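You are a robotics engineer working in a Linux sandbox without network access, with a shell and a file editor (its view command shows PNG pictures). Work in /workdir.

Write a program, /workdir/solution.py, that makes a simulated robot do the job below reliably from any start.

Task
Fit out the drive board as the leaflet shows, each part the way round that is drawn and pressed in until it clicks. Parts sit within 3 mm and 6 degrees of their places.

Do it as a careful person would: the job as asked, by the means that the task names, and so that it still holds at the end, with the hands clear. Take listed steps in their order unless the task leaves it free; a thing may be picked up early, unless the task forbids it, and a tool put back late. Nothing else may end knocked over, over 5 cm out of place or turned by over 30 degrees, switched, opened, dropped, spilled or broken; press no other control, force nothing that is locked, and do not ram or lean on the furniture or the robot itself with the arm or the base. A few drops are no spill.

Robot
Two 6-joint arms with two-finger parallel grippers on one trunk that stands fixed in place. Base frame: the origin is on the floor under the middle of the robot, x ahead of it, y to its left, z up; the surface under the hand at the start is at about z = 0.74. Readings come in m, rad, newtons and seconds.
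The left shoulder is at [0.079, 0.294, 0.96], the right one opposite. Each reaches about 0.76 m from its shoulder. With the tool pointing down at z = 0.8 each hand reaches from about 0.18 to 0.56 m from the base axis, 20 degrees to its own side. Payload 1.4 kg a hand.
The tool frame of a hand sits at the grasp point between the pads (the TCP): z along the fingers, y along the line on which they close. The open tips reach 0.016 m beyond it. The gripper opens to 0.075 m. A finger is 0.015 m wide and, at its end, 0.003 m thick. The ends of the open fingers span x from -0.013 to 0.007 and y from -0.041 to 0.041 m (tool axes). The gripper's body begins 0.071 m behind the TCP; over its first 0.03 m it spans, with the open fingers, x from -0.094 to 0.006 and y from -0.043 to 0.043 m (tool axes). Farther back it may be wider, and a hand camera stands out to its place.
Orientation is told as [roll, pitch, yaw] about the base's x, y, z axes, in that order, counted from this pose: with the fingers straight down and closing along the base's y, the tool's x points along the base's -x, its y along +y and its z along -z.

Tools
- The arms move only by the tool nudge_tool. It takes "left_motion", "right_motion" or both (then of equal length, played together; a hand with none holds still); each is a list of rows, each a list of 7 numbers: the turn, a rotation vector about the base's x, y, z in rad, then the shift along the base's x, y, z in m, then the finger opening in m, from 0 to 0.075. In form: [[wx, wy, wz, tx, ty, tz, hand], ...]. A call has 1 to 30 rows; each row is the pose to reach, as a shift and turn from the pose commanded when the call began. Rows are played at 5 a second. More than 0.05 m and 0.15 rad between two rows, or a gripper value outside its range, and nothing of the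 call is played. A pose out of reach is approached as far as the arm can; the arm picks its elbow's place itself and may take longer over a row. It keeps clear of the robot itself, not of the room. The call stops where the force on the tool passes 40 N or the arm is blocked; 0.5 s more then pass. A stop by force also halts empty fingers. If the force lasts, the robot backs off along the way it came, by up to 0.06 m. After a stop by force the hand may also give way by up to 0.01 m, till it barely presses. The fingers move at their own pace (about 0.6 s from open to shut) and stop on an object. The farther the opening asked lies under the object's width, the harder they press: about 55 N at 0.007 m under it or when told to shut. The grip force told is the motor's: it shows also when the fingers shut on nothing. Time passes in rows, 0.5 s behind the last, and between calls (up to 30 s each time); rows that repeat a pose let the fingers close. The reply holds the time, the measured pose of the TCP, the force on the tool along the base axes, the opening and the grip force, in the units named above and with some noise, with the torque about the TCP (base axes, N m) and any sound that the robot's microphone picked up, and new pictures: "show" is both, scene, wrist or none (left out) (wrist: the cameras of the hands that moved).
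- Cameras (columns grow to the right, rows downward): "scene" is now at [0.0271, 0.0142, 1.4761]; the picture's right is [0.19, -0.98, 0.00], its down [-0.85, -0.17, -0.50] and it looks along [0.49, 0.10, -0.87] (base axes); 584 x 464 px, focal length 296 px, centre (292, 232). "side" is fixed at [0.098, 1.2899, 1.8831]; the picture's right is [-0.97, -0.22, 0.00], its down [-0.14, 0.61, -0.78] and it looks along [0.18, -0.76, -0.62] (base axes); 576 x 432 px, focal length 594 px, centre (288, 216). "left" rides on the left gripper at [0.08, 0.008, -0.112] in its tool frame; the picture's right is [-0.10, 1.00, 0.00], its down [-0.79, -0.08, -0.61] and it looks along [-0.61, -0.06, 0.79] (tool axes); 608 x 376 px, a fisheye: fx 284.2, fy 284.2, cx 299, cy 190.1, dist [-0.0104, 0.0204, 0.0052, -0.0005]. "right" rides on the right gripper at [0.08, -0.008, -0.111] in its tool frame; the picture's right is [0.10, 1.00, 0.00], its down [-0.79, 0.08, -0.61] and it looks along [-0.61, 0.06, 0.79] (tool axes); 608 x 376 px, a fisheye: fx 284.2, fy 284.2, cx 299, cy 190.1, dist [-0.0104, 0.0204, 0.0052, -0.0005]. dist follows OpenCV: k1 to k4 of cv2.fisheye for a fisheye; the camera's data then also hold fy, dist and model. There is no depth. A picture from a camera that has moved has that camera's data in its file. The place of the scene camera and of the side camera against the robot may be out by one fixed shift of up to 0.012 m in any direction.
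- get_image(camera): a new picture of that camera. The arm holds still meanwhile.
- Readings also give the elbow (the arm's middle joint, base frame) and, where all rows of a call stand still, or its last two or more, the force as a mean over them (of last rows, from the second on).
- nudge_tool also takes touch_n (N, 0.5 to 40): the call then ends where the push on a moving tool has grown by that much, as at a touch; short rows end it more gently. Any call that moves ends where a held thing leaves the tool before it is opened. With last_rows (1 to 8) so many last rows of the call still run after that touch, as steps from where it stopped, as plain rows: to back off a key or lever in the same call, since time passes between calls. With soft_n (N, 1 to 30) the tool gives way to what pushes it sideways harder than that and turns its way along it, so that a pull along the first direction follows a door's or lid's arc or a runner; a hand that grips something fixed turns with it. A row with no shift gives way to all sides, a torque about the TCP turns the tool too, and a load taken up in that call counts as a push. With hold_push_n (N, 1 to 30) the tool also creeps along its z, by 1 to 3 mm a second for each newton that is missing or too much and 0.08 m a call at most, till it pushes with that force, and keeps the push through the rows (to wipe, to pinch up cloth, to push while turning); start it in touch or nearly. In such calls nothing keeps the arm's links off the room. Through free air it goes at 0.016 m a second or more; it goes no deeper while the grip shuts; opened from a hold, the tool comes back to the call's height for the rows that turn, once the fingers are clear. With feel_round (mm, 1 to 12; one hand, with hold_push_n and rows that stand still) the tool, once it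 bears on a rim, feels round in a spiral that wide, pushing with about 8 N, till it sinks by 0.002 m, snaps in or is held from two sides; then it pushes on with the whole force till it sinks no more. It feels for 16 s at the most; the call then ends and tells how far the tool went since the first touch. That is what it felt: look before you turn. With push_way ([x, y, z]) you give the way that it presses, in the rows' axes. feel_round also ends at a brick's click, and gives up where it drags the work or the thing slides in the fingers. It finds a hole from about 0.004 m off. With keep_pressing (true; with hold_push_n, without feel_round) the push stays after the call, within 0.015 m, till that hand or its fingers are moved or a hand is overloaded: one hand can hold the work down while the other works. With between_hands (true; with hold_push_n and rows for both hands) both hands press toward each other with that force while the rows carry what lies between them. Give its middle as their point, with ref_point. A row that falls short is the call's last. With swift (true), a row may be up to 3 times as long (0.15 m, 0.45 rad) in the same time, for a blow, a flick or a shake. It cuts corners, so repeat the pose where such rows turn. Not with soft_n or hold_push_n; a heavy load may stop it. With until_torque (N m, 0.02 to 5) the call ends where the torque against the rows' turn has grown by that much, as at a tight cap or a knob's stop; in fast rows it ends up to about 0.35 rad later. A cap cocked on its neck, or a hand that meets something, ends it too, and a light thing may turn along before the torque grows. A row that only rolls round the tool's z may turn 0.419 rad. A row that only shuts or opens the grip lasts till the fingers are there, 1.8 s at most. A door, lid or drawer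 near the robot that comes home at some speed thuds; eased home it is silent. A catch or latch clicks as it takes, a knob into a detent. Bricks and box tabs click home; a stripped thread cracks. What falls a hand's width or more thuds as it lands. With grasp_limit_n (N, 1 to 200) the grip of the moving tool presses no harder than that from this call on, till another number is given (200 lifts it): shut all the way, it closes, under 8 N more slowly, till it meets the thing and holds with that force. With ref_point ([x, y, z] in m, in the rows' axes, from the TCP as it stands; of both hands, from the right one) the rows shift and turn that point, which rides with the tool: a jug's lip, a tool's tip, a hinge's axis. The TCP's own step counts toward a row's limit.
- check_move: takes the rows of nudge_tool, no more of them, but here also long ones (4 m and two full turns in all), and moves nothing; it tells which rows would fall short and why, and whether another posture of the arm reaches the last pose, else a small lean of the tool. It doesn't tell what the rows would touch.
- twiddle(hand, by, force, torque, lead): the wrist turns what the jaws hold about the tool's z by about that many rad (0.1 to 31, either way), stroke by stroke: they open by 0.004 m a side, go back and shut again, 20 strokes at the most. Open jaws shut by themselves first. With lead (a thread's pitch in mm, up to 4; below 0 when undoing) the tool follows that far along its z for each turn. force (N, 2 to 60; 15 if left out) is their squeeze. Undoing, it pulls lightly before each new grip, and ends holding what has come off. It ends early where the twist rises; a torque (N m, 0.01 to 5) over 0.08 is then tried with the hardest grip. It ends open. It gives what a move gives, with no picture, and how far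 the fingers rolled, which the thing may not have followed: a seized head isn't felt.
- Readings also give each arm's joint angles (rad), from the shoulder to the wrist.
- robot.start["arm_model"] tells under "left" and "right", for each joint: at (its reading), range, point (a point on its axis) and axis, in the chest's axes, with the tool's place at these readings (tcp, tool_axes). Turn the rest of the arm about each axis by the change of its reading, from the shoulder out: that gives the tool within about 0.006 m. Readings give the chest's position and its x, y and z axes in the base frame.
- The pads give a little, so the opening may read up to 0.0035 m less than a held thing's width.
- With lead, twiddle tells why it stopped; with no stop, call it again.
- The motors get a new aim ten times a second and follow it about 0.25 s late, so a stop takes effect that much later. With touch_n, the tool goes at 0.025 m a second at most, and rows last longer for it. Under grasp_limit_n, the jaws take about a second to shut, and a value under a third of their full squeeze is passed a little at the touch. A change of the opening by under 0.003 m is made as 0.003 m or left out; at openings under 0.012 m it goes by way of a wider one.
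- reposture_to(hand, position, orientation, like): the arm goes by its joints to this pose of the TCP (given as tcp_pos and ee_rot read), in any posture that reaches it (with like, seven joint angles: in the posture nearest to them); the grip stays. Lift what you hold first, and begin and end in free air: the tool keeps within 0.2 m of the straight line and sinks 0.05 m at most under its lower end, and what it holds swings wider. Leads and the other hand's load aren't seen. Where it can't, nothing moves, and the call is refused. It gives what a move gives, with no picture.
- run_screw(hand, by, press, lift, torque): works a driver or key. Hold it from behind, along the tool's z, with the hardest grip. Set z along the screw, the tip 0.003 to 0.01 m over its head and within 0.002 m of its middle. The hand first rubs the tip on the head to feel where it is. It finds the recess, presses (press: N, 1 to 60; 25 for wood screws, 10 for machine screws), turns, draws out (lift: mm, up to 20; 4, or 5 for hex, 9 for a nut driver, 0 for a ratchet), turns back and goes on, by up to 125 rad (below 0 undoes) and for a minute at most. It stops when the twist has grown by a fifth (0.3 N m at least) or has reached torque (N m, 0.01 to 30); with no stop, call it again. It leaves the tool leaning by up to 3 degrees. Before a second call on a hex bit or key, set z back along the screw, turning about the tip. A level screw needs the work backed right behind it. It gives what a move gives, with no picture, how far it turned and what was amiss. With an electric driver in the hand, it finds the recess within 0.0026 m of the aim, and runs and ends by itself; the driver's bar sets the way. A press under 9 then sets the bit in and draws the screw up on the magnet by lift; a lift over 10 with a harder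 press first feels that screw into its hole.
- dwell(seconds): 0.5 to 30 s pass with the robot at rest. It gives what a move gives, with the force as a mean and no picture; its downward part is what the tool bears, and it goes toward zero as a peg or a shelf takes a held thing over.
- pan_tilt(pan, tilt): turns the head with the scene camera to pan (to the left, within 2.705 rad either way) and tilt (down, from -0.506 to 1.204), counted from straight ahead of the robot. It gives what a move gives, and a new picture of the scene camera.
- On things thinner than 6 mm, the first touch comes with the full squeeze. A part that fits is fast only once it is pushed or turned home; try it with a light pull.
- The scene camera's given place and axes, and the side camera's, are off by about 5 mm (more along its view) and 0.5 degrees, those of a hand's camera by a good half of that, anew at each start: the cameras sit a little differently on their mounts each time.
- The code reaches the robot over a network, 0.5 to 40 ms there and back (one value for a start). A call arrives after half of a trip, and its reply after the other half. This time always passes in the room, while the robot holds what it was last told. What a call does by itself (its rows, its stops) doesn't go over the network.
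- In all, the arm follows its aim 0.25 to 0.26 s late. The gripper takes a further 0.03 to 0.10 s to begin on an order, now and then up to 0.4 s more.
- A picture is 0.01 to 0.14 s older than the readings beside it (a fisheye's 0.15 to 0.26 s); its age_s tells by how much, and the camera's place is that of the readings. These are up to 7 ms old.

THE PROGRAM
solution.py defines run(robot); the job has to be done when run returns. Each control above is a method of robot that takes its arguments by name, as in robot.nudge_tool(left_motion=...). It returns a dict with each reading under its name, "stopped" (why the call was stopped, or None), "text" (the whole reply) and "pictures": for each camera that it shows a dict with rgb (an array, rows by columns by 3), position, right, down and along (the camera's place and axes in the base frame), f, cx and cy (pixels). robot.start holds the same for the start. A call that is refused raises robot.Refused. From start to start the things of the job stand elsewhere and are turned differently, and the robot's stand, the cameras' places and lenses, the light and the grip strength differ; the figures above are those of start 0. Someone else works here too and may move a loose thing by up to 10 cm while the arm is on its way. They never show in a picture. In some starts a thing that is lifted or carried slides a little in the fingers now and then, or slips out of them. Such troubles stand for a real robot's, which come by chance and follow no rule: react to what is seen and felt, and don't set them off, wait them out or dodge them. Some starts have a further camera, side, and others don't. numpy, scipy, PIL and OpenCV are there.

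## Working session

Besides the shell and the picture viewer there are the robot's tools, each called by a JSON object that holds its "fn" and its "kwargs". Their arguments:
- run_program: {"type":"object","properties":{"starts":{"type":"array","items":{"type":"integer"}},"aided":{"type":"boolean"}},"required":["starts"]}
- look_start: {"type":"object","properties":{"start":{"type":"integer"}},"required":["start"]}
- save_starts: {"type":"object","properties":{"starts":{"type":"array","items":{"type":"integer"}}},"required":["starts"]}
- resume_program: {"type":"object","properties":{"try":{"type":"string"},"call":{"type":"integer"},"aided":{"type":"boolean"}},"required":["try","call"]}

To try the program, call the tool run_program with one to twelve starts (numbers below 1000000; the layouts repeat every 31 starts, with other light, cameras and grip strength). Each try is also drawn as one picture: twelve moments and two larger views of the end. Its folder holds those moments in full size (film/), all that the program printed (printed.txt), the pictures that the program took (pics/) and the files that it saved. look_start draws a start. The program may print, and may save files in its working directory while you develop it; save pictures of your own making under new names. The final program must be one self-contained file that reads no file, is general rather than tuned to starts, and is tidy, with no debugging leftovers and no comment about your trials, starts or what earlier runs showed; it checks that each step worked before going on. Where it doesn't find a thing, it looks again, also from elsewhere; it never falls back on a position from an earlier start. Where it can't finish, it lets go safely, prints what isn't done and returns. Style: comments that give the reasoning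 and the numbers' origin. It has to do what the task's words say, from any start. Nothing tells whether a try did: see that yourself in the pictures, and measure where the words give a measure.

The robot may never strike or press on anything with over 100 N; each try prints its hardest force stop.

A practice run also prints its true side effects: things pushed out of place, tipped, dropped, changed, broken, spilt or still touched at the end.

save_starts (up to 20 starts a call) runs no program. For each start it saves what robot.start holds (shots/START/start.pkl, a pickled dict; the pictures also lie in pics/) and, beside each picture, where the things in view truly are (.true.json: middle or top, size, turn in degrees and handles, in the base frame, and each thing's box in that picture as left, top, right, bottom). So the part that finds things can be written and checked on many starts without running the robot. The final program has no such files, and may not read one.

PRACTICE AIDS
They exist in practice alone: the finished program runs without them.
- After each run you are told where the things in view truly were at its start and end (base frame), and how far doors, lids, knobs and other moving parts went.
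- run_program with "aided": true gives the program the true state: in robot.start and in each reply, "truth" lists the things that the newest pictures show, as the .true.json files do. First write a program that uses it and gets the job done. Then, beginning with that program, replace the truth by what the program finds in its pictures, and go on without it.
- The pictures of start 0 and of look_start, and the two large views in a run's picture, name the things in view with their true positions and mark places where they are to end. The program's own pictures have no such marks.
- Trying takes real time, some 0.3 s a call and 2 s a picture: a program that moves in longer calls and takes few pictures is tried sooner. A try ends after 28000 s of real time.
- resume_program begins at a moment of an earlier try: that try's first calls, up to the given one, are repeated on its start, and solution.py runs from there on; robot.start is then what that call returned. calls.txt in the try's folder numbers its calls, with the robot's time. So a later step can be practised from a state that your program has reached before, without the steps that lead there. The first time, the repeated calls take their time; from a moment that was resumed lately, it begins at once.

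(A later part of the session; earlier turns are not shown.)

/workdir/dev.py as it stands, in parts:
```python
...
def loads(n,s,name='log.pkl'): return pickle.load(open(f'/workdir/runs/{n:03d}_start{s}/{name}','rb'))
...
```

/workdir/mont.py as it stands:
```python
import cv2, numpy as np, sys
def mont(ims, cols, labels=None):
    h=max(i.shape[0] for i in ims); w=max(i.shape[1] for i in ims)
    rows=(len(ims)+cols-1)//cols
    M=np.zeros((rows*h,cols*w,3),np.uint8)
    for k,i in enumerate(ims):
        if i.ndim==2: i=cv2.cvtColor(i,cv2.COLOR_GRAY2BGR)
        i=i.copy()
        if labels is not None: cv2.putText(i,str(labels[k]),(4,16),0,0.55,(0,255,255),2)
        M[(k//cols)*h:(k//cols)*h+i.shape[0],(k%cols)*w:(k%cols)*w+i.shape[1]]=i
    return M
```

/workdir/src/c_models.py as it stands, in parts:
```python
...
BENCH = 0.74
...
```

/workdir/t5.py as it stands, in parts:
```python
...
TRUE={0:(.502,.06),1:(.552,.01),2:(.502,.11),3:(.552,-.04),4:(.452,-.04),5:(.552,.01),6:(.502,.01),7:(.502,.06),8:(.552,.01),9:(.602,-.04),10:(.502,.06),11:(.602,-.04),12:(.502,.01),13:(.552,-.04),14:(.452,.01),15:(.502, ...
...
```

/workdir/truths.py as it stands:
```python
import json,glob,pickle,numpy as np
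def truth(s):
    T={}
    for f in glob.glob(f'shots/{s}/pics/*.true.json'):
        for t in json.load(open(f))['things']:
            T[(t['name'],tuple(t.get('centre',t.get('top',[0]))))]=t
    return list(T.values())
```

```bash
cd /workdir && cat dbg.py dev.py fake.py rec.py ex6.py t20.py t5.py t6.py
```

```text
import traceback
U=np.array([DEG]*3+[MM]*3)
np.set_printoptions(precision=1,suppress=True,linewidth=220)
VERB=[2]
def say(level,*a):
    if level<=VERB[0]: print(*a)
    note('say',' '.join(map(str,a)))
def desc(t): return f"lean {np.arccos(np.clip(-t[2,2],-1,1))/DEG:.0f} az {np.arctan2(t[1,2],t[0,2])/DEG:.0f} close {np.round(t[:3,1],1)} at {np.round(t[:3,3]*1000)}"
def wrap(cls,name):
    def deco(f):
        old=getattr(cls,name); setattr(cls,name,lambda *a,**k:f(old,*a,**k))
    return deco
@wrap(Job,'look')
def _(old,s,arm):
    T0=arm.T; H0=arm.hold if arm.load else None; s.last_fit=None; view=old(s,arm)
    txt=f"  t{arm.reply['time_s']:.0f} look {arm.name[0]} cam {twist_between(T0,arm.T)/U if view.placed else None}"
    if arm.load: txt+=f" held {twist_between(inverse(H0),inverse(arm.hold))/U} {s.last_fit.share:.2f} {s.last_fit.count} w{arm.opening*1000:.1f}"
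    note('look','',arm.name,view.T,arm.mount,view.rgb.mean((0,1))/view.raw.mean((0,1)),arm.load and (arm.load.kind.name,arm.load_pose),s.bench.board,[(t.kind.name,t.T) for t in s.bench.things],arm.other.T,arm.other.load and (arm.other.load.kind.name,arm.other.load_pose))
    say(3,txt); return view
@wrap(Job,'find_load')
def _(old,s,*a):
    s.last_fit=old(s,*a); return s.last_fit
@wrap(Job,'refit')
def _(old,s,arm,thing):
    T=thing.T; sc=old(s,arm,thing); say(2,f'  refit {twist_between(T,thing.T)/U} {sc:.2f} local {arm.local/U}'); note('part',thing.kind.name,thing.T); return sc
@wrap(Job,'grasp')
def _(old,s,arm,thing,T,hold,width):
    m=twist_between(inverse(arm.T)@T@hold,np.eye(4))/U
    try: old(s,arm,thing,T,hold,width)
    finally: say(1,f"t{arm.reply['time_s']:.0f} grasp {arm.name} {desc(arm.T)} miss {m} w {width*1000:.1f}/{arm.opening*1000:.1f}")
@wrap(Job,'plug')
def _(old,s,arm,seat,goal):
    s.goal=goal; say(1,f"t{arm.reply['time_s']:.0f} plug {arm.name} {desc(goal@arm.hold)}"); old(s,arm,seat,goal)
@wrap(Job,'line_up')
def _(old,s,arm,goal,*a):
    n=len(LOG); r=old(s,arm,goal,*a); say(1,f"  lined {twist_between(goal,arm.load_pose)/U} looks {sum(e[0]=='note' and e[1][0]=='look' for e in LOG[n:])} share {s.last_fit.share:.2f}"); return r
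@wrap(Job,'let_go')
def _(old,s,arm):
    if hasattr(s,'goal'): say(2,f"  let go at {twist_between(s.goal,arm.load_pose)/U}")
    return old(s,arm)
@wrap(Arm,'press')
def _(old,arm,home,point):
    n=len(LOG); H=arm.reading_for(home); z0=twist_between(H,arm.reading)/U; f0=np.array(arm.reply[arm.name+'_wrist_force']); r=old(arm,home,point); txt=f'  press {r} from {z0} F{f0}'
    for e in LOG[n:]:
        if e[0]=='nudge_tool':
            d=e[2]; T=pose(Rotation.from_euler("xyz",d[arm.name+"_ee_rot"]).as_matrix()@DOWN,d[arm.name+'_tcp_pos'])
            txt+=f"\n     {twist_between(H,T)/U} F{np.array(d[arm.name+'_wrist_force'])} {d.get('heard') or ''} {d['stopped'] or ''}"
    say(2,txt); return r
@wrap(Arm,'play')
def _(old,arm,*a,**k):
    old(arm,*a,**k); d=arm.reply
    if d['stopped'] or (d.get('heard') and 'snap' not in str(d['heard'])): say(1,f"  !! t{d['time_s']:.0f} {arm.name} stopped {d['stopped']} heard {d.get('heard')}")
import os
os.environ['OMP_NUM_THREADS']=os.environ['OPENBLAS_NUM_THREADS']='1'
import glob,pickle,time,sys
for _f in sorted(glob.glob('/workdir/src/*.py')): exec(compile(open(_f).read(),_f,'exec'))
from mont import mont
from truths import truth
np.set_printoptions(precision=2,suppress=True,linewidth=200)
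def load(n,name='log.pkl'): return pickle.load(open(glob.glob(f'/workdir/runs/{n:03d}_*/{name}')[0],'rb'))
def pic(d): return list(d['pictures'].values())[0]
def overlay(view,items,others=(),f=3,box=None,pad=14,gamma=.75):
    im=(255*(np.clip(view.rgb,0,255)/255)**gamma).astype(np.uint8)[...,::-1]
    Es=[Edges(view,s,T,others,2) for s,T in items]
    if box is None:
        uv=np.vstack([view.project(carry(T,s.corners)) for s,T in items]); box=(*(uv.min(0)-pad),*(uv.max(0)+pad))
    x0,y0,x1,y1=[int(v) for v in np.clip(box,0,[im.shape[1]-8,im.shape[0]-8,im.shape[1],im.shape[0]])]
    x1=max(x1,x0+8); y1=max(y1,y0+8)
    if f>20: f=f/max(x1-x0,y1-y0)
    im=cv2.resize(np.ascontiguousarray(im[y0:y1,x0:x1]),None,fx=f,fy=f,interpolation=cv2.INTER_CUBIC)
    for E,(s,T) in zip(Es,items):
        if not len(E.uv): continue
        w=E.match(T,1.)[1]
        for u,a in zip(E.uv,w):
            q=((u-[x0,y0]+.5)*f-.5)
            cv2.circle(im,(int(q[0]*8),int(q[1]*8)),8,(255,255,0) if a>.3 else (255,0,255),-1,cv2.LINE_AA,3)
    return im
R0=np.diag([-1.,1,-1])
def tool(d,h): return pose(Rotation.from_euler('xyz',d[h+'_ee_rot']).as_matrix()@R0,d[h+'_tcp_pos'])
def start(s): return pickle.load(open(f'/workdir/shots/{s}/start.pkl','rb'))
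MOUNT0={'left':pose(Rotation.from_matrix([[-0.0975, -0.7867, -0.6096], [0.9952, -0.077, -0.0599], [0.0002, -0.6125, 0.7905]]).as_matrix(),[.0801,.00785,-.1111]),'right':pose(Rotation.from_matrix([[0.0974, -0.7868, -0.6095], [0.9952, 0.0771, 0.0595], [0.0002, -0.6124, 0.7905]]).as_matrix(),[.0801,-.00785,-.1107])}
def mount_of(ds,h):
    vs=[View(d['pictures'][h],MOUNT0[h]) for d in ds]
    f=fit_edges(vs,both_fingers(.075),np.eye(4),stiffness(.05,3),(),(12,6,3))
    return inverse(f.T)@MOUNT0[h]
def hview(d,h,M,T=None):
    v=View(d['pictures'][h],T); v.hand=seen_hand(inverse(M),d[h+'_width']); return v
def loads(n,s,name='log.pkl'): return pickle.load(open(f'/workdir/runs/{n:03d}_start{s}/{name}','rb'))
KINDS={k.name:k for k in (TRAY,HOLDER,CARD,RED,PURPLE,BLUE,GREEN,YELLOW,JUMPER,RELAY,STAND)}
U=np.array([DEG]*3+[MM]*3)
def looks(n,s):
    L=loads(n,s); out=[]
    for i,e in enumerate(L):
        if e[0]=='note' and e[1][0]=='look':
            _,tag,h,T,M,gain,held,B,*more=e[1]; d=next(x for x in L[i::-1] if x[0]!='note')[2]
            v=View(d['pictures'][h],T,gain); v.hand=seen_hand(inverse(M),d[h+'_width']); v.tag,v.h,v.held,v.B,v.d,v.M,v.i=tag,h,held,B,d,M,i; out.append(v)
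            v.t=d['time_s']
            if more:
                v.things=[(KINDS[n],T) for n,T in more[0]]; v.scene=[(BOARD,B)]+[(k.shape,T) for k,T in v.things]; v.other,v.other_held=more[1:3]
    return out
def says(n,s,t0=0,t1=1e9):
    t=0
    for e in loads(n,s):
        if e[0]!='note': t=e[2].get('time_s',t)
        elif e[1][0]=='say' and t0<=t<=t1: print(e[1][1][:200])
def trace(n,s,word,t0,t1,h,near):
    for e in loads(n,s):
        if e[0]=='nudge_tool' and t0<=e[2]['time_s']<=t1:
            d=e[2]; ts=[t for t in d.get('truth',[]) if word in t['name']]
            t=min(ts,key=lambda t:np.linalg.norm(np.array(t['centre'])[:2]-near)) if ts else None
            print(round(d['time_s'],1),len(e[1].get(h+'_motion',[])),'P' if d['pictures'] else ' ',np.round(np.array(d[h+'_tcp_pos'])*1000,1),np.round(np.array(d[h+'_ee_rot'])/DEG,1),d[h+'_wrist_force'],d[h+'_width'],t and (t['centre'],t['yaw'],t['tilt']),d.get('heard') or '')
def true_of(v,kind,T,s):
    """True middle (in the program's frame) and tilt of the thing nearest to pose T."""
    from t5 import TRUE
    Bt=pose(p=(*TRUE[s%31],.768)); F=v.B@inverse(Bt); c=carry(T,kind.middle)
    ts=[t for t in v.d.get('truth',[]) if t['name'].split()[-1]==kind.name.split()[-1]]
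    if not ts: return None
    t=min(ts,key=lambda t:np.linalg.norm(carry(F,t['centre'])-c))
    return carry(F,t['centre']),t['tilt'],t['yaw']
"""A crude kinematic stand-in for the robot, to shake out program errors."""
from dev import *
from t5 import TRUE
class Refused(Exception): pass
def inside(shape,T,pts,tol):
    p=carry(inverse(T),pts); out=np.zeros(len(p),bool)
    for s in shape.solids: out|=(p@s.planes[:,:3].T+s.planes[:,3]).max(1)<-tol
    return out
class FakeRobot:
    Refused=Refused
    def __init__(s,layout,seed=0,move=0,slip=0,drop=0):
        s.rng=np.random.default_rng(seed); s.start=start(layout); s.B=pose(p=(*TRUE[layout],.768)); s.time=0; s.move,s.slip,s.drop=move,slip,drop
        s.err={h:Errors(SIDES[h]) for h in SIDES}
        for e in s.err.values(): e.values=e.values+e.SPREAD*s.rng.normal(size=len(e.SPREAD))*.6
        s.read={h:tool(s.start,h) for h in SIDES}; s.cmd=dict(s.read); s.w={h:.075 for h in SIDES}; s.held={h:None for h in SIDES}
        s.mount={h:inverse(s.read[h])@View(s.start['pictures'][h]).told for h in SIDES}
        s.things=[]; fuses=[BLUE,GREEN,YELLOW]
        for t in truth(layout):
            n=t['name'].split()[-1]; c=np.array(t['centre'] if 'centre' in t else t['top'])
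            k={'card':CARD,'relay':RELAY,'jumper':JUMPER,'tray':TRAY,'holder':HOLDER,'stand':STAND}.get(n) or (n=='fuse' and fuses.pop()) or (n=='driver' and (RED if t['size'][1]>.037 else PURPLE))
            if not k: continue
            rest=pose(p=EZ*.008) if k is CARD else max(k.rests,key=lambda r:r[0][2,2])[0] if k in(RED,PURPLE,TRAY,HOLDER,STAND) else max(k.rests,key=lambda r:abs(r[0][2,1]))[0]
            yaw=t['yaw']+90 if rest[2,2]>.9 else t['yaw']+180-np.arctan2(rest[1,2],rest[0,2])/DEG
            s.things.append(Thing(k,pose(turn(EZ*yaw*DEG),(*c[:2],BENCH))@shifted(rest,-carry(rest,k.middle)*[1,1,0]))); s.things[-1].tilt=t['tilt']
        for k,n in WANTED.items():
            if sum(t.kind is k for t in s.things)<n: print('fake lacks',k.name)
        s.leaf=Shape([Solid([(x+190,y,z) for y in ys for x,z in((0,-28),(3,-28),(130,197),(133,197))],'white') for ys in((-130,200),(-520,-220))])
    def T(s,h): return s.err[h].true(s.read[h])
    def render(s,p,T):
        v=View(p,T); H,W=v.raw.shape[:2]; uv=np.stack(np.meshgrid(np.arange(W),np.arange(H)),-1).reshape(-1,2)
        sc=[(BENCH_TOP,s.B@pose(np.diag([1.3,1.3,1]).clip(0,1))),(BOARD,s.B),(s.leaf,s.B),(Shape([box((-300,900),2000,(-40,-28.5),'mat',False)]),s.B)]+[(t.kind.shape,t.T) for t in s.things]+[x for h in SIDES for x in seen_hand(s.T(h),s.w[h])]
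        hits=cast(sc,T[:3,3],v.rays(uv)); im=np.where(hits[3][:,None]>=0,painted(hits[3],hits[4]),90)*v.shows(uv,-1)[:,None]
        im=cv2.GaussianBlur(im.reshape(H,W,3),(0,0),.7)*[.9,.85,.8]+s.rng.normal(0,1.5,(H,W,3))
        return np.uint8(im.clip(0,255))
    def reply(s,show=(),**k):
        d=dict(time_s=s.time,stopped=None,text='',pictures={}); d.update(k)
        for h in SIDES:
            d[h+'_tcp_pos']=s.read[h][:3,3].tolist(); d[h+'_ee_rot']=Rotation.from_matrix(s.read[h][:3,:3]@DOWN).as_euler('xyz').tolist(); d[h+'_width']=s.w[h]; d[h+'_wrist_force']=[0,0,0]; d[h+'_grip_force']=55*bool(s.held[h])
        for h in show:
            C=s.read[h]@s.mount[h]; p=dict(s.start['pictures'][h],position=C[:3,3],right=C[:3,0],down=C[:3,1],along=C[:3,2])
            p['rgb']=s.render(p,s.T(h)@s.mount[h]); d['pictures'][h]=p
        return d
    def pan_tilt(s,pan,tilt):
        p=dict(s.start['pictures']['scene']); C=pose(turn(EZ*pan)@turn(EY*tilt)@np.array([[0,0,1],[-1,0,0],[0,-1,0.]]),(.03,0,1.476))
        p.update(position=C[:3,3],right=C[:3,0],down=C[:3,1],along=C[:3,2]); p['rgb']=s.render(p,shifted(C,[.004,-.005,.003])); d=s.reply(); d['pictures']['scene']=p; return d
    def settle(s,t,rest=None):
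        rest=max(t.kind.rests,key=lambda r:r[0][2,:3]@t.T[2,:3])[0] if rest is None else rest
        R=turn(np.cross(t.T[:3,:3]@rest[2,:3],EZ))@t.T[:3,:3]; yaw=R@rest[:3,:3].T; m=t.middle
        z=BENCH+BOARD_HEIGHT*(np.abs(m[:2]-s.B[:2,3])<(.092,.125)).all()
        t.T=pose(turn(EZ*np.arctan2(yaw[1,0],yaw[0,0])),(*m[:2],z))@shifted(rest,-carry(rest,t.kind.middle)*[1,1,0])
    def jaws(s,h,w):
        o='left' if h=='right' else 'right'
        if s.held[h]:
            t=s.held[h][0]
            if w>s.w[h]+.001:
                s.held[h]=None; s.w[h]=w
                if not t.seat and not s.held[o]:
                    if carry(t.T,t.kind.shape.corners)[:,2].min()>BENCH+.004: print('FAKE: let go from',carry(t.T,t.kind.shape.corners)[:,2].min())
                    s.settle(t)
            return
        if w<s.w[h]:
            T=s.T(h); g=np.array([(x,0,z) for x in(-.006,0,.006) for z in(0,.005,.01,.015)])
            for t in s.things:
                if np.linalg.norm(t.middle-T[:3,3])>.08: continue
                e=[]
                for sg in(1,-1):
                    e.append(min(cast([(t.kind.shape,t.T)],carry(T,p+EY*sg*s.w[h]/2),-sg*T[None,:3,1])[0][0] for p in g))
                if sum(e)<s.w[h]:
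                    if not t.seat and not(s.held[o] and s.held[o][0] is t): t.T=shifted(t.T,T[:3,1]*(e[0]-e[1])/2)
                    s.w[h]=s.w[h]-sum(e)-.001; s.held[h]=[t,inverse(T)@t.T]; return
        s.w[h]=w
    def nudge_tool(s,left_motion=None,right_motion=None,show=None,**k):
        h='left' if left_motion else 'right'; rows=np.array(left_motion or right_motion); c0=s.cmd[h]; last=c0; heard=None; stopped=None
        if not 1<=len(rows)<=30 or rows[:,6].min()<0 or rows[:,6].max()>.075: raise Refused('rows')
        for r in rows:
            T=twisted(c0,r[:6]); d,a=gap(last,T); last=T
            if d>.05 or a>.15: raise Refused(f'step {d} {a}')
        for r in rows:
            T=twisted(c0,r[:6]); s.time+=.2; q=joints_for(SIDES[h],T)
            if np.minimum(q-LOWEST-[0,0,.02,0,0,0],HIGHEST-q).min()<0: print('FAKE: out of reach',q); break
            before=s.T(h); s.cmd[h]=s.read[h]=T; s.jaws(h,r[6]); H=s.held[h]; moved=gap(before,s.T(h))[0]
            if H:
                t=H[0]
                if t.seat: s.read[h]=s.err[h].reading_for(t.T@inverse(H[1])); continue
                if moved>.02 and s.rng.random()<s.slip: H[1]=pose(turn(EY*s.rng.normal()*.1),(s.rng.normal()*.002,0,.003))@H[1]; print('FAKE: slip')
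                t.T=s.T(h)@H[1]
                if moved>.02 and s.rng.random()<s.drop:
                    s.held[h]=None; s.w[h]=0; s.settle(t,t.kind.rests[s.rng.integers(len(t.kind.rests))][0]); stopped='held thing left the tool'; print('FAKE: drop',t.middle); break
                for seat in SEATS:
                    G=s.B@seat.T; off=t.T[:3,3]-G[:3,3]
                    if seat.kind is t.kind and np.abs(off[:2]).max()<.012 and off[2]<seat.depth and len(H)==2:
                        G=min((G@pose(turn(EZ*a)) for a in(0,np.pi)[:1+t.kind.either_way]),key=lambda G:gap(G,t.T)[1])
                        ok=np.abs(off[:2]).max()<.0018 and gap(G,t.T)[1]<.07
                        if not ok: print('FAKE: missed',off*1000,gap(G,t.T)[1]/DEG)
                        H.append((seat,ok,G if ok else shifted(t.T,-EZ*off[2])))
                if len(H)==3:
                    seat,ok,G=H[2]; z=t.T[2,3]-G[2,3]
                    if z>seat.depth+.0005: H.pop()
                    else:
                        if ok and z<-.007: t.seat=seat; heard='snap'
                        t.T=shifted(G,EZ*(0 if t.seat else max(z,.005) if ok else seat.depth)); s.read[h]=s.err[h].reading_for(t.T@inverse(H[1]))
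            tips,rest=hand_points(round(s.w[h],4)); P=carry(s.T(h),np.vstack([tips,rest]))
            if P[:,2].min()<BENCH-.001: print('FAKE: bench hit',P[:,2].min())
            if inside(BOARD,s.B,P,.001).any() or inside(s.leaf,s.B,P,0).any(): print('FAKE: board/leaflet hit',s.time)
            for t in s.things:
                if (not H or t is not H[0]) and np.linalg.norm(t.middle-s.T(h)[:3,3])<.2 and inside(t.kind.shape,t.T,P,.001).any():
                    way=(s.T(h)-before)[:3,3]
                    if s.w[h]<.003 and not t.seat and abs(way[2])<.5*moved:
                        for _ in range(60):
                            if inside(t.kind.shape,t.T,P,0).any(): t.T=twisted(t.T,np.r_[0,0,s.rng.normal()*.02,unit(way*[1,1,0])*.001])
                    else: print('FAKE: hit',t.kind.name,round(s.time,1))
                if not H and not t.seat and t.kind.grips and t.kind is not CARD and .08<np.linalg.norm(t.middle-s.T(h)[:3,3])<.12 and not any(x and x[0] is t for x in s.held.values()) and s.rng.random()<s.move:
                    R=Relief([(BOARD,s.B),(s.leaf,s.B)]+[(u.kind.shape,u.T) for u in s.things if u is not t])
                    for _ in range(20):
                        N=twisted(t.T,np.r_[0,0,s.rng.uniform(-1,1),s.rng.uniform(-.07,.07,2),0]); m=carry(N,t.kind.middle)
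                        if R.room(m[None],40)>0 and m[0]>s.B[0,3]-.23: t.T=N; print('FAKE: moved',t.kind.name); break
        s.time+=.5
        if stopped: s.cmd[h]=s.read[h]
        return s.reply([h] if show=='wrist' else (),heard=heard,stopped=stopped)
if __name__=='__main__':
    G={}; exec(compile(open('solution.py').read(),'solution.py','exec'),G)
    kw=dict(a.split('=') for a in sys.argv[2:]); rb=FakeRobot(int(sys.argv[1]),**{k:eval(v) for k,v in kw.items()}); os.chdir('/tmp'); t0=time.time()
    G['run'](rb); print('FAKE seated',sum(t.seat is not None for t in rb.things),'time',rb.time,time.time()-t0)
import pickle,time
LOG=[]
def note(*a):
    LOG.append(('note',a))
class Recorder:
    def __init__(s,r): s.r=r; s.Refused=r.Refused; s.start=r.start; LOG.append(('start',{},r.start))
    def __getattr__(s,n):
        f=getattr(s.r,n)
        def g(**k):
            d=f(**k); LOG.append((n,k,d)); return d
        return g
def dump(): pickle.dump(LOG,open('log.pkl','wb'))
def run(robot):
    try:
        job=Job(Recorder(robot)); job.survey(); VERB[0]=2
        for k in (0,1,7,8,10,12):
            seat=SEATS[k]; say(0,'=====',seat.name,seat.kind.name)
            try: job.fit(seat)
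            except Exception as e:
                say(0,repr(e),traceback.format_exc()[-500:] if not isinstance(e,Trouble) else '',[a.reply['text'][-300:] for a in job.arms][0])
                if any(a.load for a in job.arms): break
                for a in job.arms:
                    try: job.park(a)
                    except Trouble as e: say(0,repr(e))
    finally: dump()
from fake import *
def setup(s):
    rb=FakeRobot(s); bench=Bench(); bench.board=rb.B; bench.things=rb.things
    arms=[Arm(rb,h) for h in SIDES]; arms[0].other,arms[1].other=arms[::-1]
    return rb,bench,arms
def plan(bench,arms,c):
    seat=[s for s in SEATS if s.kind is c.kind][-1]; R=bench.relief(c)
    return Plan(arms,c.kind,bench.board@seat.T,R,R.free_spots(carry(bench.board,STAGE),4),np.zeros((2,len(holds_of(c.kind).T))))
if __name__=='__main__':
  for s in map(int,sys.argv[1:]):
    rb,bench,arms=setup(s); B=rb.B; txt=[]
    todo=[t for t in bench.things if t.kind.grips and t.kind is not CARD and carry(inverse(B),t.middle)[0]>.03]
    for rnd in range(8):
      for c in list(todo):
        P=plan(bench,arms,c); pk=P.pick(c.T,True); m=carry(inverse(B),c.middle); r=min(np.linalg.norm((c.middle-shoulder(k))[:2]) for k in(1,-1))
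        t=f"{c.kind.name.split()[-1]} r{r:.2f} ({m[0]*1000:.0f},{m[1]*1000:.0f})"
        if pk.cost<np.inf:
            if pk.cost>7 or rnd: txt.append(t+f" pick {pk.cost:.1f}"+(f" askew{gap(pk.hold,P.holds.T[pk.number])[1]/DEG:.0f}" if gap(pk.hold,P.holds.T[pk.number])[1]>.01 else ''))
            todo.remove(c); bench.things.remove(c)
        else:
            t0=time.time(); arm,R,way=plan_stroke(arms,c,P.relief)
            if arm is None:
                if rnd in(0,7): txt.append(t+' STUCK')
            else:
                txt.append(t+f" slide {arm.name[0]} {np.round((way[-1]-way[0])[:2]*1000)} lean {np.arccos(-R[2,2])/DEG:.0f} [{time.time()-t0:.0f}s]"); c.T=shifted(c.T,way[-1]-way[0])
    print(s,TRUE[s],'; '.join(txt),flush=True)
from dev import *
TRUE={0:(.502,.06),1:(.552,.01),2:(.502,.11),3:(.552,-.04),4:(.452,-.04),5:(.552,.01),6:(.502,.01),7:(.502,.06),8:(.552,.01),9:(.602,-.04),10:(.502,.06),11:(.602,-.04),12:(.502,.01),13:(.552,-.04),14:(.452,.01),15:(.502,.06),16:(.552,.06),17:(.452,.01),18:(.452,-.04),19:(.502,.01),20:(.452,.01),21:(.502,-.04),22:(.552,.01),23:(.502,.11),24:(.502,.01),25:(.552,-.04),26:(.552,-.04),27:(.552,-.04),28:(.502,.01),29:(.452,-.04),30:(.502,.06)}
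def find_board(view):
    g=np.stack(np.meshgrid(np.arange(.3,.65,.01),np.arange(-.4,.3,.01),[BENCH]),-1).reshape(-1,3)
    view.rgb=view.raw*np.float32(PALETTE[0]/usual_colour(view.sample(view.project(g),view.raw)))
    B=pose(p=[.5,0,BENCH+BOARD_HEIGHT])
    for reach,yaws in ((.25,[0]),(.04,np.arange(-6,7,3))):
        P=Patch(view,B[:3,3],.17,reach,size=45)
        m,s,B=max((P.slide(BOARD,twisted(B,[0,0,y*DEG,0,0,0])) for y in yaws),key=lambda r:r[1])
    return m,B
if __name__=='__main__':
  for s in range(31):
    v=View(start(s)['pictures']['scene']); t=time.time(); m,B=find_board(v)
    print(s,round(m,2),(B[:2,3]-TRUE[s])/MM,round(turn_vector(B)[2]/DEG),round(time.time()-t,1))
from dev import *
class Fake:
    def __init__(s,d): s.start=d
def replay(n,s,show=False):
    log=loads(n,s); bench=Bench(); scene=View(pic(log[0][1])); bench.find_board(scene); out=[]; arms={}
    for h in SIDES:
        ds=[d for t,d in log if t==h]; rb=Fake(ds[0]); a=Arm(rb,h); arms[h]=a; vs=[]
        for d in ds:
            rb.nudge_tool=lambda **k:d
            vs.append(a.picture())
        m0=a.mount
        for v in vs: bench.balance(v)
        a.fit_mount(vs)
        if show: print(s,h,'mount',(a.mount-m0)[:3,3]/MM)
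        for k in (2,3,1,0):
            v=vs[k]; a.place(v); T0=v.T; bench.balance(v)
            if not a.errors.sights: bench.aim_at_board(v)
            T1=v.T; f=bench.locate_camera(a,v,reaches=(10,6,3,2))
            if show: print('  ',k,twist_between(T0,T1)[:3]/DEG,twist_between(T1,v.T)/[DEG,DEG,DEG,MM,MM,MM],f and (round(f.share,2),f.count),v.gain)
            bench.balance(v)
        out+=vs
    return bench,arms,out,scene,log
if __name__=='__main__':
    for s in (0,9,14,21,2,11):
        t=time.time(); r=replay(8,s,True); print(time.time()-t)
        cv2.imwrite(f'v/s{s}.png',mont([overlay(v,[(BOARD,r[0].board)],f=500) for v in r[2]],4))
```

```bash
cd /workdir && python3 - <<'E' 2>&1 | cut -c1-170 | head -150
from dev import *
for s in (4,14):
    for e in loads(11,s):
        if e[0]=='note' and e[1][0]=='say':
            t=e[1][1]
            if t.startswith(('=====','  press','  lined')) or 'plug' in t: print(t)
E
```

```text
===== CPU processor card
t89 plug right lean 7 az 89 close [1. 0. 0.] at [530. -50. 829.]
  lined [-0.5  0.1 -0.2  1.1 -0.8  1. ] looks 4 share 0.28
  press True from [-0.4  0.1 -0.2 -0.4  0.   6.5] F[5.3 3.  3.1]
     [-1.2  0.5 -0.1 -1.7 -2.9 -2.3] F[-8.8 -2.8  8.3] snap 
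     [-0.3 -0.1 -0.1 -0.2 -0.5 -0.1] F[-13.2  -5.   -0.5]  
===== axis 3 red driver
t136 plug right lean 12 az 90 close [-1. -0. -0.] at [477. -33. 800.]
  lined [ 0.4 -0.1  0.3  0.   0.5 -0.4] looks 3 share 0.31
  press True from [ 0.5 -0.3  0.3 -0.1  0.3  5.5] F[8.  5.1 3.5]
     [-0.1  0.4  0.4 -1.1  0.1 -2.2] F[ 0.7 -0.5 10.5] snap 
     [ 0.1 -0.2  0.3 -0.1  0.4 -0.6] F[3.7 2.3 1.8]  
===== fuse blue fuse
t244 plug left lean 4 az -1 close [ 0.  1. -0.] at [401.  -2. 805.]
  lined [-0.  -0.5 -0.1  0.3  0.  -0.6] looks 2 share 0.42
  press True from [-0.  -0.5  0.1  0.1  0.2  8. ] F[-2.   2.7  3.5]
     [ 0.5  0.1  0.1 -0.3  2.1  2.3] F[-2.2  1.8  9.9]  
     [ 0.8  0.4  0.1 -0.4  2.9 -3.9] F[-1.8  0.4 15.3] snap 
     [ 0.  -0.  -0.   0.5  0.2 -0.2] F[-4.5  4.3  0.4]  
===== fuse green fuse
t315 plug right lean 8 az -1 close [-0.  1. -0.] at [400.  26. 804.]
  lined [ 0.1  0.  -0.  -0.4 -0.2 -0.1] looks 2 share 0.23
  press True from [ 0.1 -0.  -0.  -0.6 -0.1  9.3] F[4.2 4.2 4.9]
     [-0.3  0.  -0.1  0.4 -1.1  4.5] F[-1.9 -1.2 10.1]  
     [-0.3 -0.1 -0.1  0.3 -1.3 -0.5] F[-3.5 -1.8 13.9] snap 
     [ 0.1 -0.   0.1 -0.6  0.3  2. ] F[-0.5  0.4  1.2]  
===== brake relay
t386 plug left lean 0 az -128 close [ 0.  1. -0.] at [401. -51. 810.]
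  lined [ 0.2 -0.4 -0.  -1.   0.9 -1.8] looks 4 share 0.44
  press False from [ 0.  -0.5 -0.  -1.1  0.2  5.6] F[-2.2  2.7  1.2]
     [ 0.6  0.   0.2 -0.9  3.2  1. ] F[ 2.7 -2.9 14.9]  
     [ 0.8  0.2  0.2 -2.4  3.5 -1.8] F[ 0.4 -1.1 22.7]  
     [ 1.1  0.5  0.2 -2.8  4.3 -4.1] F[ 3.4 -3.1 29. ]  
     [ 1.3  0.7  0.2 -4.4  5.4 -8.7] F[ 0.   0.5 29.2]  
     [ 1.3  0.7  0.2 -4.5  5.8 -9.5] F[ 2.5 -2.6 34.7]  
     [-0.1  0.2  0.3 -1.4  0.3  2.9] F[-8.2  8.1  3.4]  
  lined [0.2 0.4 0.1 0.5 0.6 0.1] looks 4 share 0.45
  press False from [0.3 0.5 0.  0.2 1.1 4.9] F[-1.4  1.8  1.2]
     [ 0.7  0.4 -0.  -1.   1.5  0.5] F[ 2.  -0.5 14.8]  
     [ 0.7  0.5  0.1 -1.5  2.7 -1.8] F[-0.1  0.1 22.7]  
     [ 0.8  0.5  0.2 -1.9  4.4 -4.4] F[ 0.3  0.6 27.1]  
     [ 1.1  0.7  0.2 -3.9  5.2 -8.4] F[-0.4 -0.7 28.7]  
     [ 1.1  0.7  0.1 -4.   5.1 -9.1] F[ 2.2 -3.1 32.9]  
     [-0.1  0.2  0.3 -0.8  0.9  2.3] F[-6.8  7.5  5.6]  
  lined [ 0.2 -0.3 -0.3 -1.2 -0.3  0.2] looks 4 share 0.41
  press False from [ 0.1 -0.5 -0.1 -0.8 -0.2  7.4] F[-2.6  1.3  1.2]
     [ 1.   0.1  0.1 -1.1  4.   1.2] F[-6.4  4.4  8.5]  
     [ 1.   0.4  0.1 -1.   4.6 -1.4] F[ 1.7 -2.8 20.6]  
     [ 1.2  0.4 -0.  -3.3  5.1 -3.5] F[ 3.3 -3.2 25.9]  
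     [ 1.4  0.7  0.1 -3.2  6.2 -5.6] F[-1.8  0.2 28. ]  
     [ 1.5  0.8  0.1 -3.5  6.5 -7.9] F[-1.5 -0.1 28.2]  
     [-0.1  0.1 -0.   0.6 -0.1  3.4] F[-2.3  2.1  0. ]  
===== CPU processor card
t88 plug right lean 33 az -0 close [ 0.  1. -0.] at [519.  10. 815.]
  lined [ 0.1 -0.2  0.1  0.2 -0.1 -0.2] looks 4 share 0.35
  press True from [ 0.3 -0.6  0.1 -0.  -0.9  6.7] F[2.5 2.  1.4]
     [-0.1  0.6  0.2 -3.3 -1.7  1. ] F[-2.2 -2.1  8. ]  
     [-0.3  0.8  0.4 -3.9 -2.5 -5.3] F[ 2.7  1.6 15.3] snap 
     [ 0.2 -0.3  0.2 -0.2  0.3  1. ] F[ 8.7  7.1 -3.1]  
===== axis 3 red driver
t130 plug right lean 17 az 0 close [-0.  1.  0.] at [479.  30. 799.]
  lined [ 0.   2.4  0.2 -2.6  0.  -0. ] looks 4 share 0.19
  press True from [ 0.1  2.4  0.2 -1.5  0.   7.3] F[3.4 2.5 3.2]
     [-0.5  0.9  0.2 -2.9 -1.6  1. ] F[-2.1 -2.  10. ]  
     [-0.6  1.   0.3 -4.6 -1.6 -3.1] F[ 1.1  1.2 20.5]  
     [-0.8  1.5  0.3 -6.7 -3.7 -7.3] F[ 0.3  0.  26.7]  
     [ -1.2   1.8   0.3  -8.   -3.9 -12.4] F[ 1.7 -0.4 28.3]  
     [ -1.2   1.5   0.3  -7.1  -4.  -14.8] F[-1.1 -1.2 32.6] snap 
     [-0.1 -0.   0.1 -0.1 -0.3 -0.9] F[-7.8 -6.9 -2.8]  
===== fuse blue fuse
t216 plug right lean 4 az -7 close [ 0.  1. -0.] at [408.  58. 808.]
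  lined [-0.1  0.1  0.2 -0.3 -0.1  1. ] looks 3 share 0.34
  press True from [ 0.2  0.1  0.1 -0.2 -0.8  9.4] F[6.1 6.5 8.1]
     [-0.4  0.1  0.1  0.4 -1.5  3.8] F[ 4.1  4.  11.3] snap 
     [ 0.2 -0.1 -0.  -0.8 -0.3  4.8] F[6.4 6.  5.6]  
===== fuse green fuse
t292 plug right lean 10 az -1 close [-0.  1. -0.] at [406.  86. 805.]
  lined [-0.   0.  -0.1  0.4  0.3 -0.4] looks 3 share 0.19
  press True from [-0.   0.  -0.  -0.8 -0.2  6.8] F[-6.5 -7.7  4.5]
     [-0.6  0.4 -0.1 -0.2 -1.1  1.2] F[ 1.9  1.9 12.8]  
     [-0.7  0.4 -0.2 -0.5 -1.5 -4.1] F[-2.2 -1.7 17.5] snap 
     [-0.   0.3 -0.   0.3 -0.4 -0.4] F[-6.7 -6.5 -1.2]  
===== brake relay
t392 plug left lean 5 az -6 close [-0.  1. -0.] at [404.   8. 808.]
  lined [ 0.1  1.4 -0.1 -0.2  0.3 -0.7] looks 3 share 0.36
  press False from [ 0.1  1.4 -0.1  0.8  0.5  5.3] F[-2.2  0.8  1.4]
     [ 0.6  0.1 -0.2 -0.6  0.7  2.8] F[-1.6  2.3 14.9]  
     [ 0.6  0.2 -0.1 -0.3  2.3  1.7] F[-0.1  0.1 24.3]  
     [ 0.9  0.5 -0.1 -2.   3.3 -0.2] F[ 0.9  0.2 28.3]  
     [ 1.1  0.7 -0.1 -2.4  4.1 -2.8] F[ 1.8 -2.  29.3]  
     [ 1.1  0.7 -0.2 -3.3  3.9 -4.6] F[ 2.1 -1.8 30.9]  
     [-0.1 -0.  -0.1 -0.5  0.1  4.8] F[ 4.  -3.1  8. ]  
  lined [ 0.1 -0.6  0.1  0.5  0.2  0.3] looks 2 share 0.33
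  press False from [ 0.  -0.6  0.2  0.9 -0.6  5.2] F[-1.3  1.3  0.2]
     [ 0.3 -0.6  0.3  1.3  1.   2.7] F[ 1.8 -1.8 18.2]  
     [ 0.5 -0.3  0.2  0.   2.2  0.4] F[ 0.6 -1.2 24.8]  
     [ 0.9  0.   0.1 -1.2  2.4 -2.3] F[ 1.6 -1.2 28.6]  
     [ 1.   0.   0.1 -2.1  3.2 -5. ] F[ 2.9 -1.3 32.7]  
     [ 0.9 -0.3  0.2 -1.3  3.3 -6.1] F[ 3.  -1.5 34.6]  
     [-0.2 -0.7  0.1  0.8 -0.8  3.5] F[ 5.9 -2.2 10. ]  
  lined [ 0.1 -0.4 -0.2  0.1  0.   0.6] looks 3 share 0.32
  press False from [-0.1 -0.7 -0.2 -0.1 -0.2  5.8] F[0.9 0.  1.5]
     [ 0.3 -0.  -0.2  0.6  1.3  2.8] F[-1.9  1.7 13. ]  
     [ 0.1 -0.1 -0.2 -0.2  1.3  1.4] F[ 2.  -1.4 22.6]  
     [ 0.3  0.2 -0.2 -1.7  2.9 -0.7] F[ 1.4 -1.3 26.9]  
     [ 0.9  0.8 -0.1 -2.1  3.8 -3.8] F[-0.8  0.2 28.7]  
     [ 0.9  0.8 -0.1 -2.8  4.  -5.2] F[ 2.7 -1.3 31.2]  
     [-0.4 -0.2 -0.2 -0.3 -0.3  4.2] F[ 2.3 -1.3  5.6]  
```

```bash
cd /workdir && python3 - <<'E' 2>&1 | cut -c1-220
from dev import *
from t5 import TRUE
print(set(t['name'] for s in range(31) for t in truth(s)))
for s in range(31):
    out=[]
    for t in truth(s):
        n=t['name'].split()[-1]
        if n in('fuse','relay','jumper','driver','card'):
            c=np.array(t['centre']); z=c[2]-BENCH
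            exp={'fuse':(.005,90),'relay':(.014,90),'jumper':(.007,90),'driver':(.014,0),'card':(.036,0)}[n]
            if abs(z-exp[0])>.0026 or abs(t['tilt']-exp[1])>6: out.append(f"{n} ({(c[0]-TRUE[s][0])*1000:.0f},{(c[1]-TRUE[s][1])*1000:.0f},{z*1000:.0f}) tilt {t['tilt']:.0f}")
    xs=[t['centre'][0]-TRUE[s][0] for t in truth(s) if t['name'].split()[-1] in('fuse','relay','jumper','driver','card')]
    print(s,len(xs),f'maxx {max(xs)*1000:.0f}',out)
E
```

```text
{'loop jumper', 'cracked finger', 'card stand', 'blade fuse', 'socket screw', 'scrap tray', 'shipping label', 'label feeder', 'motor driver', 'fuse holder', 'plug-in relay', 'gripper finger', 'processor card'}
0 13 maxx 128 []
1 13 maxx 182 []
2 13 maxx 123 ['fuse (51,179,9) tilt 100']
3 13 maxx 167 []
4 13 maxx 137 []
5 13 maxx 165 ['fuse (96,156,5) tilt 78']
6 13 maxx 62 []
7 13 maxx 134 []
8 13 maxx 134 []
9 13 maxx 153 ['fuse (-76,162,5) tilt 78']
10 13 maxx 130 []
11 13 maxx 121 []
12 13 maxx 134 ['fuse (-107,223,9) tilt 98']
13 13 maxx 168 []
14 13 maxx 116 ['fuse (-47,226,9) tilt 89']
15 13 maxx 116 ['fuse (82,154,8) tilt 100']
16 13 maxx 125 ['fuse (68,219,10) tilt 101']
17 13 maxx 129 []
18 13 maxx 140 []
19 13 maxx -12 ['fuse (-74,150,8) tilt 101']
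20 13 maxx 133 []
21 13 maxx 131 ['fuse (-64,153,9) tilt 68', 'fuse (44,136,17) tilt 11']
22 13 maxx 188 []
23 13 maxx 131 []
24 13 maxx 138 []
25 13 maxx 131 []
26 13 maxx 141 []
27 13 maxx 131 []
28 13 maxx 134 []
29 13 maxx 130 []
30 13 maxx 146 []
```

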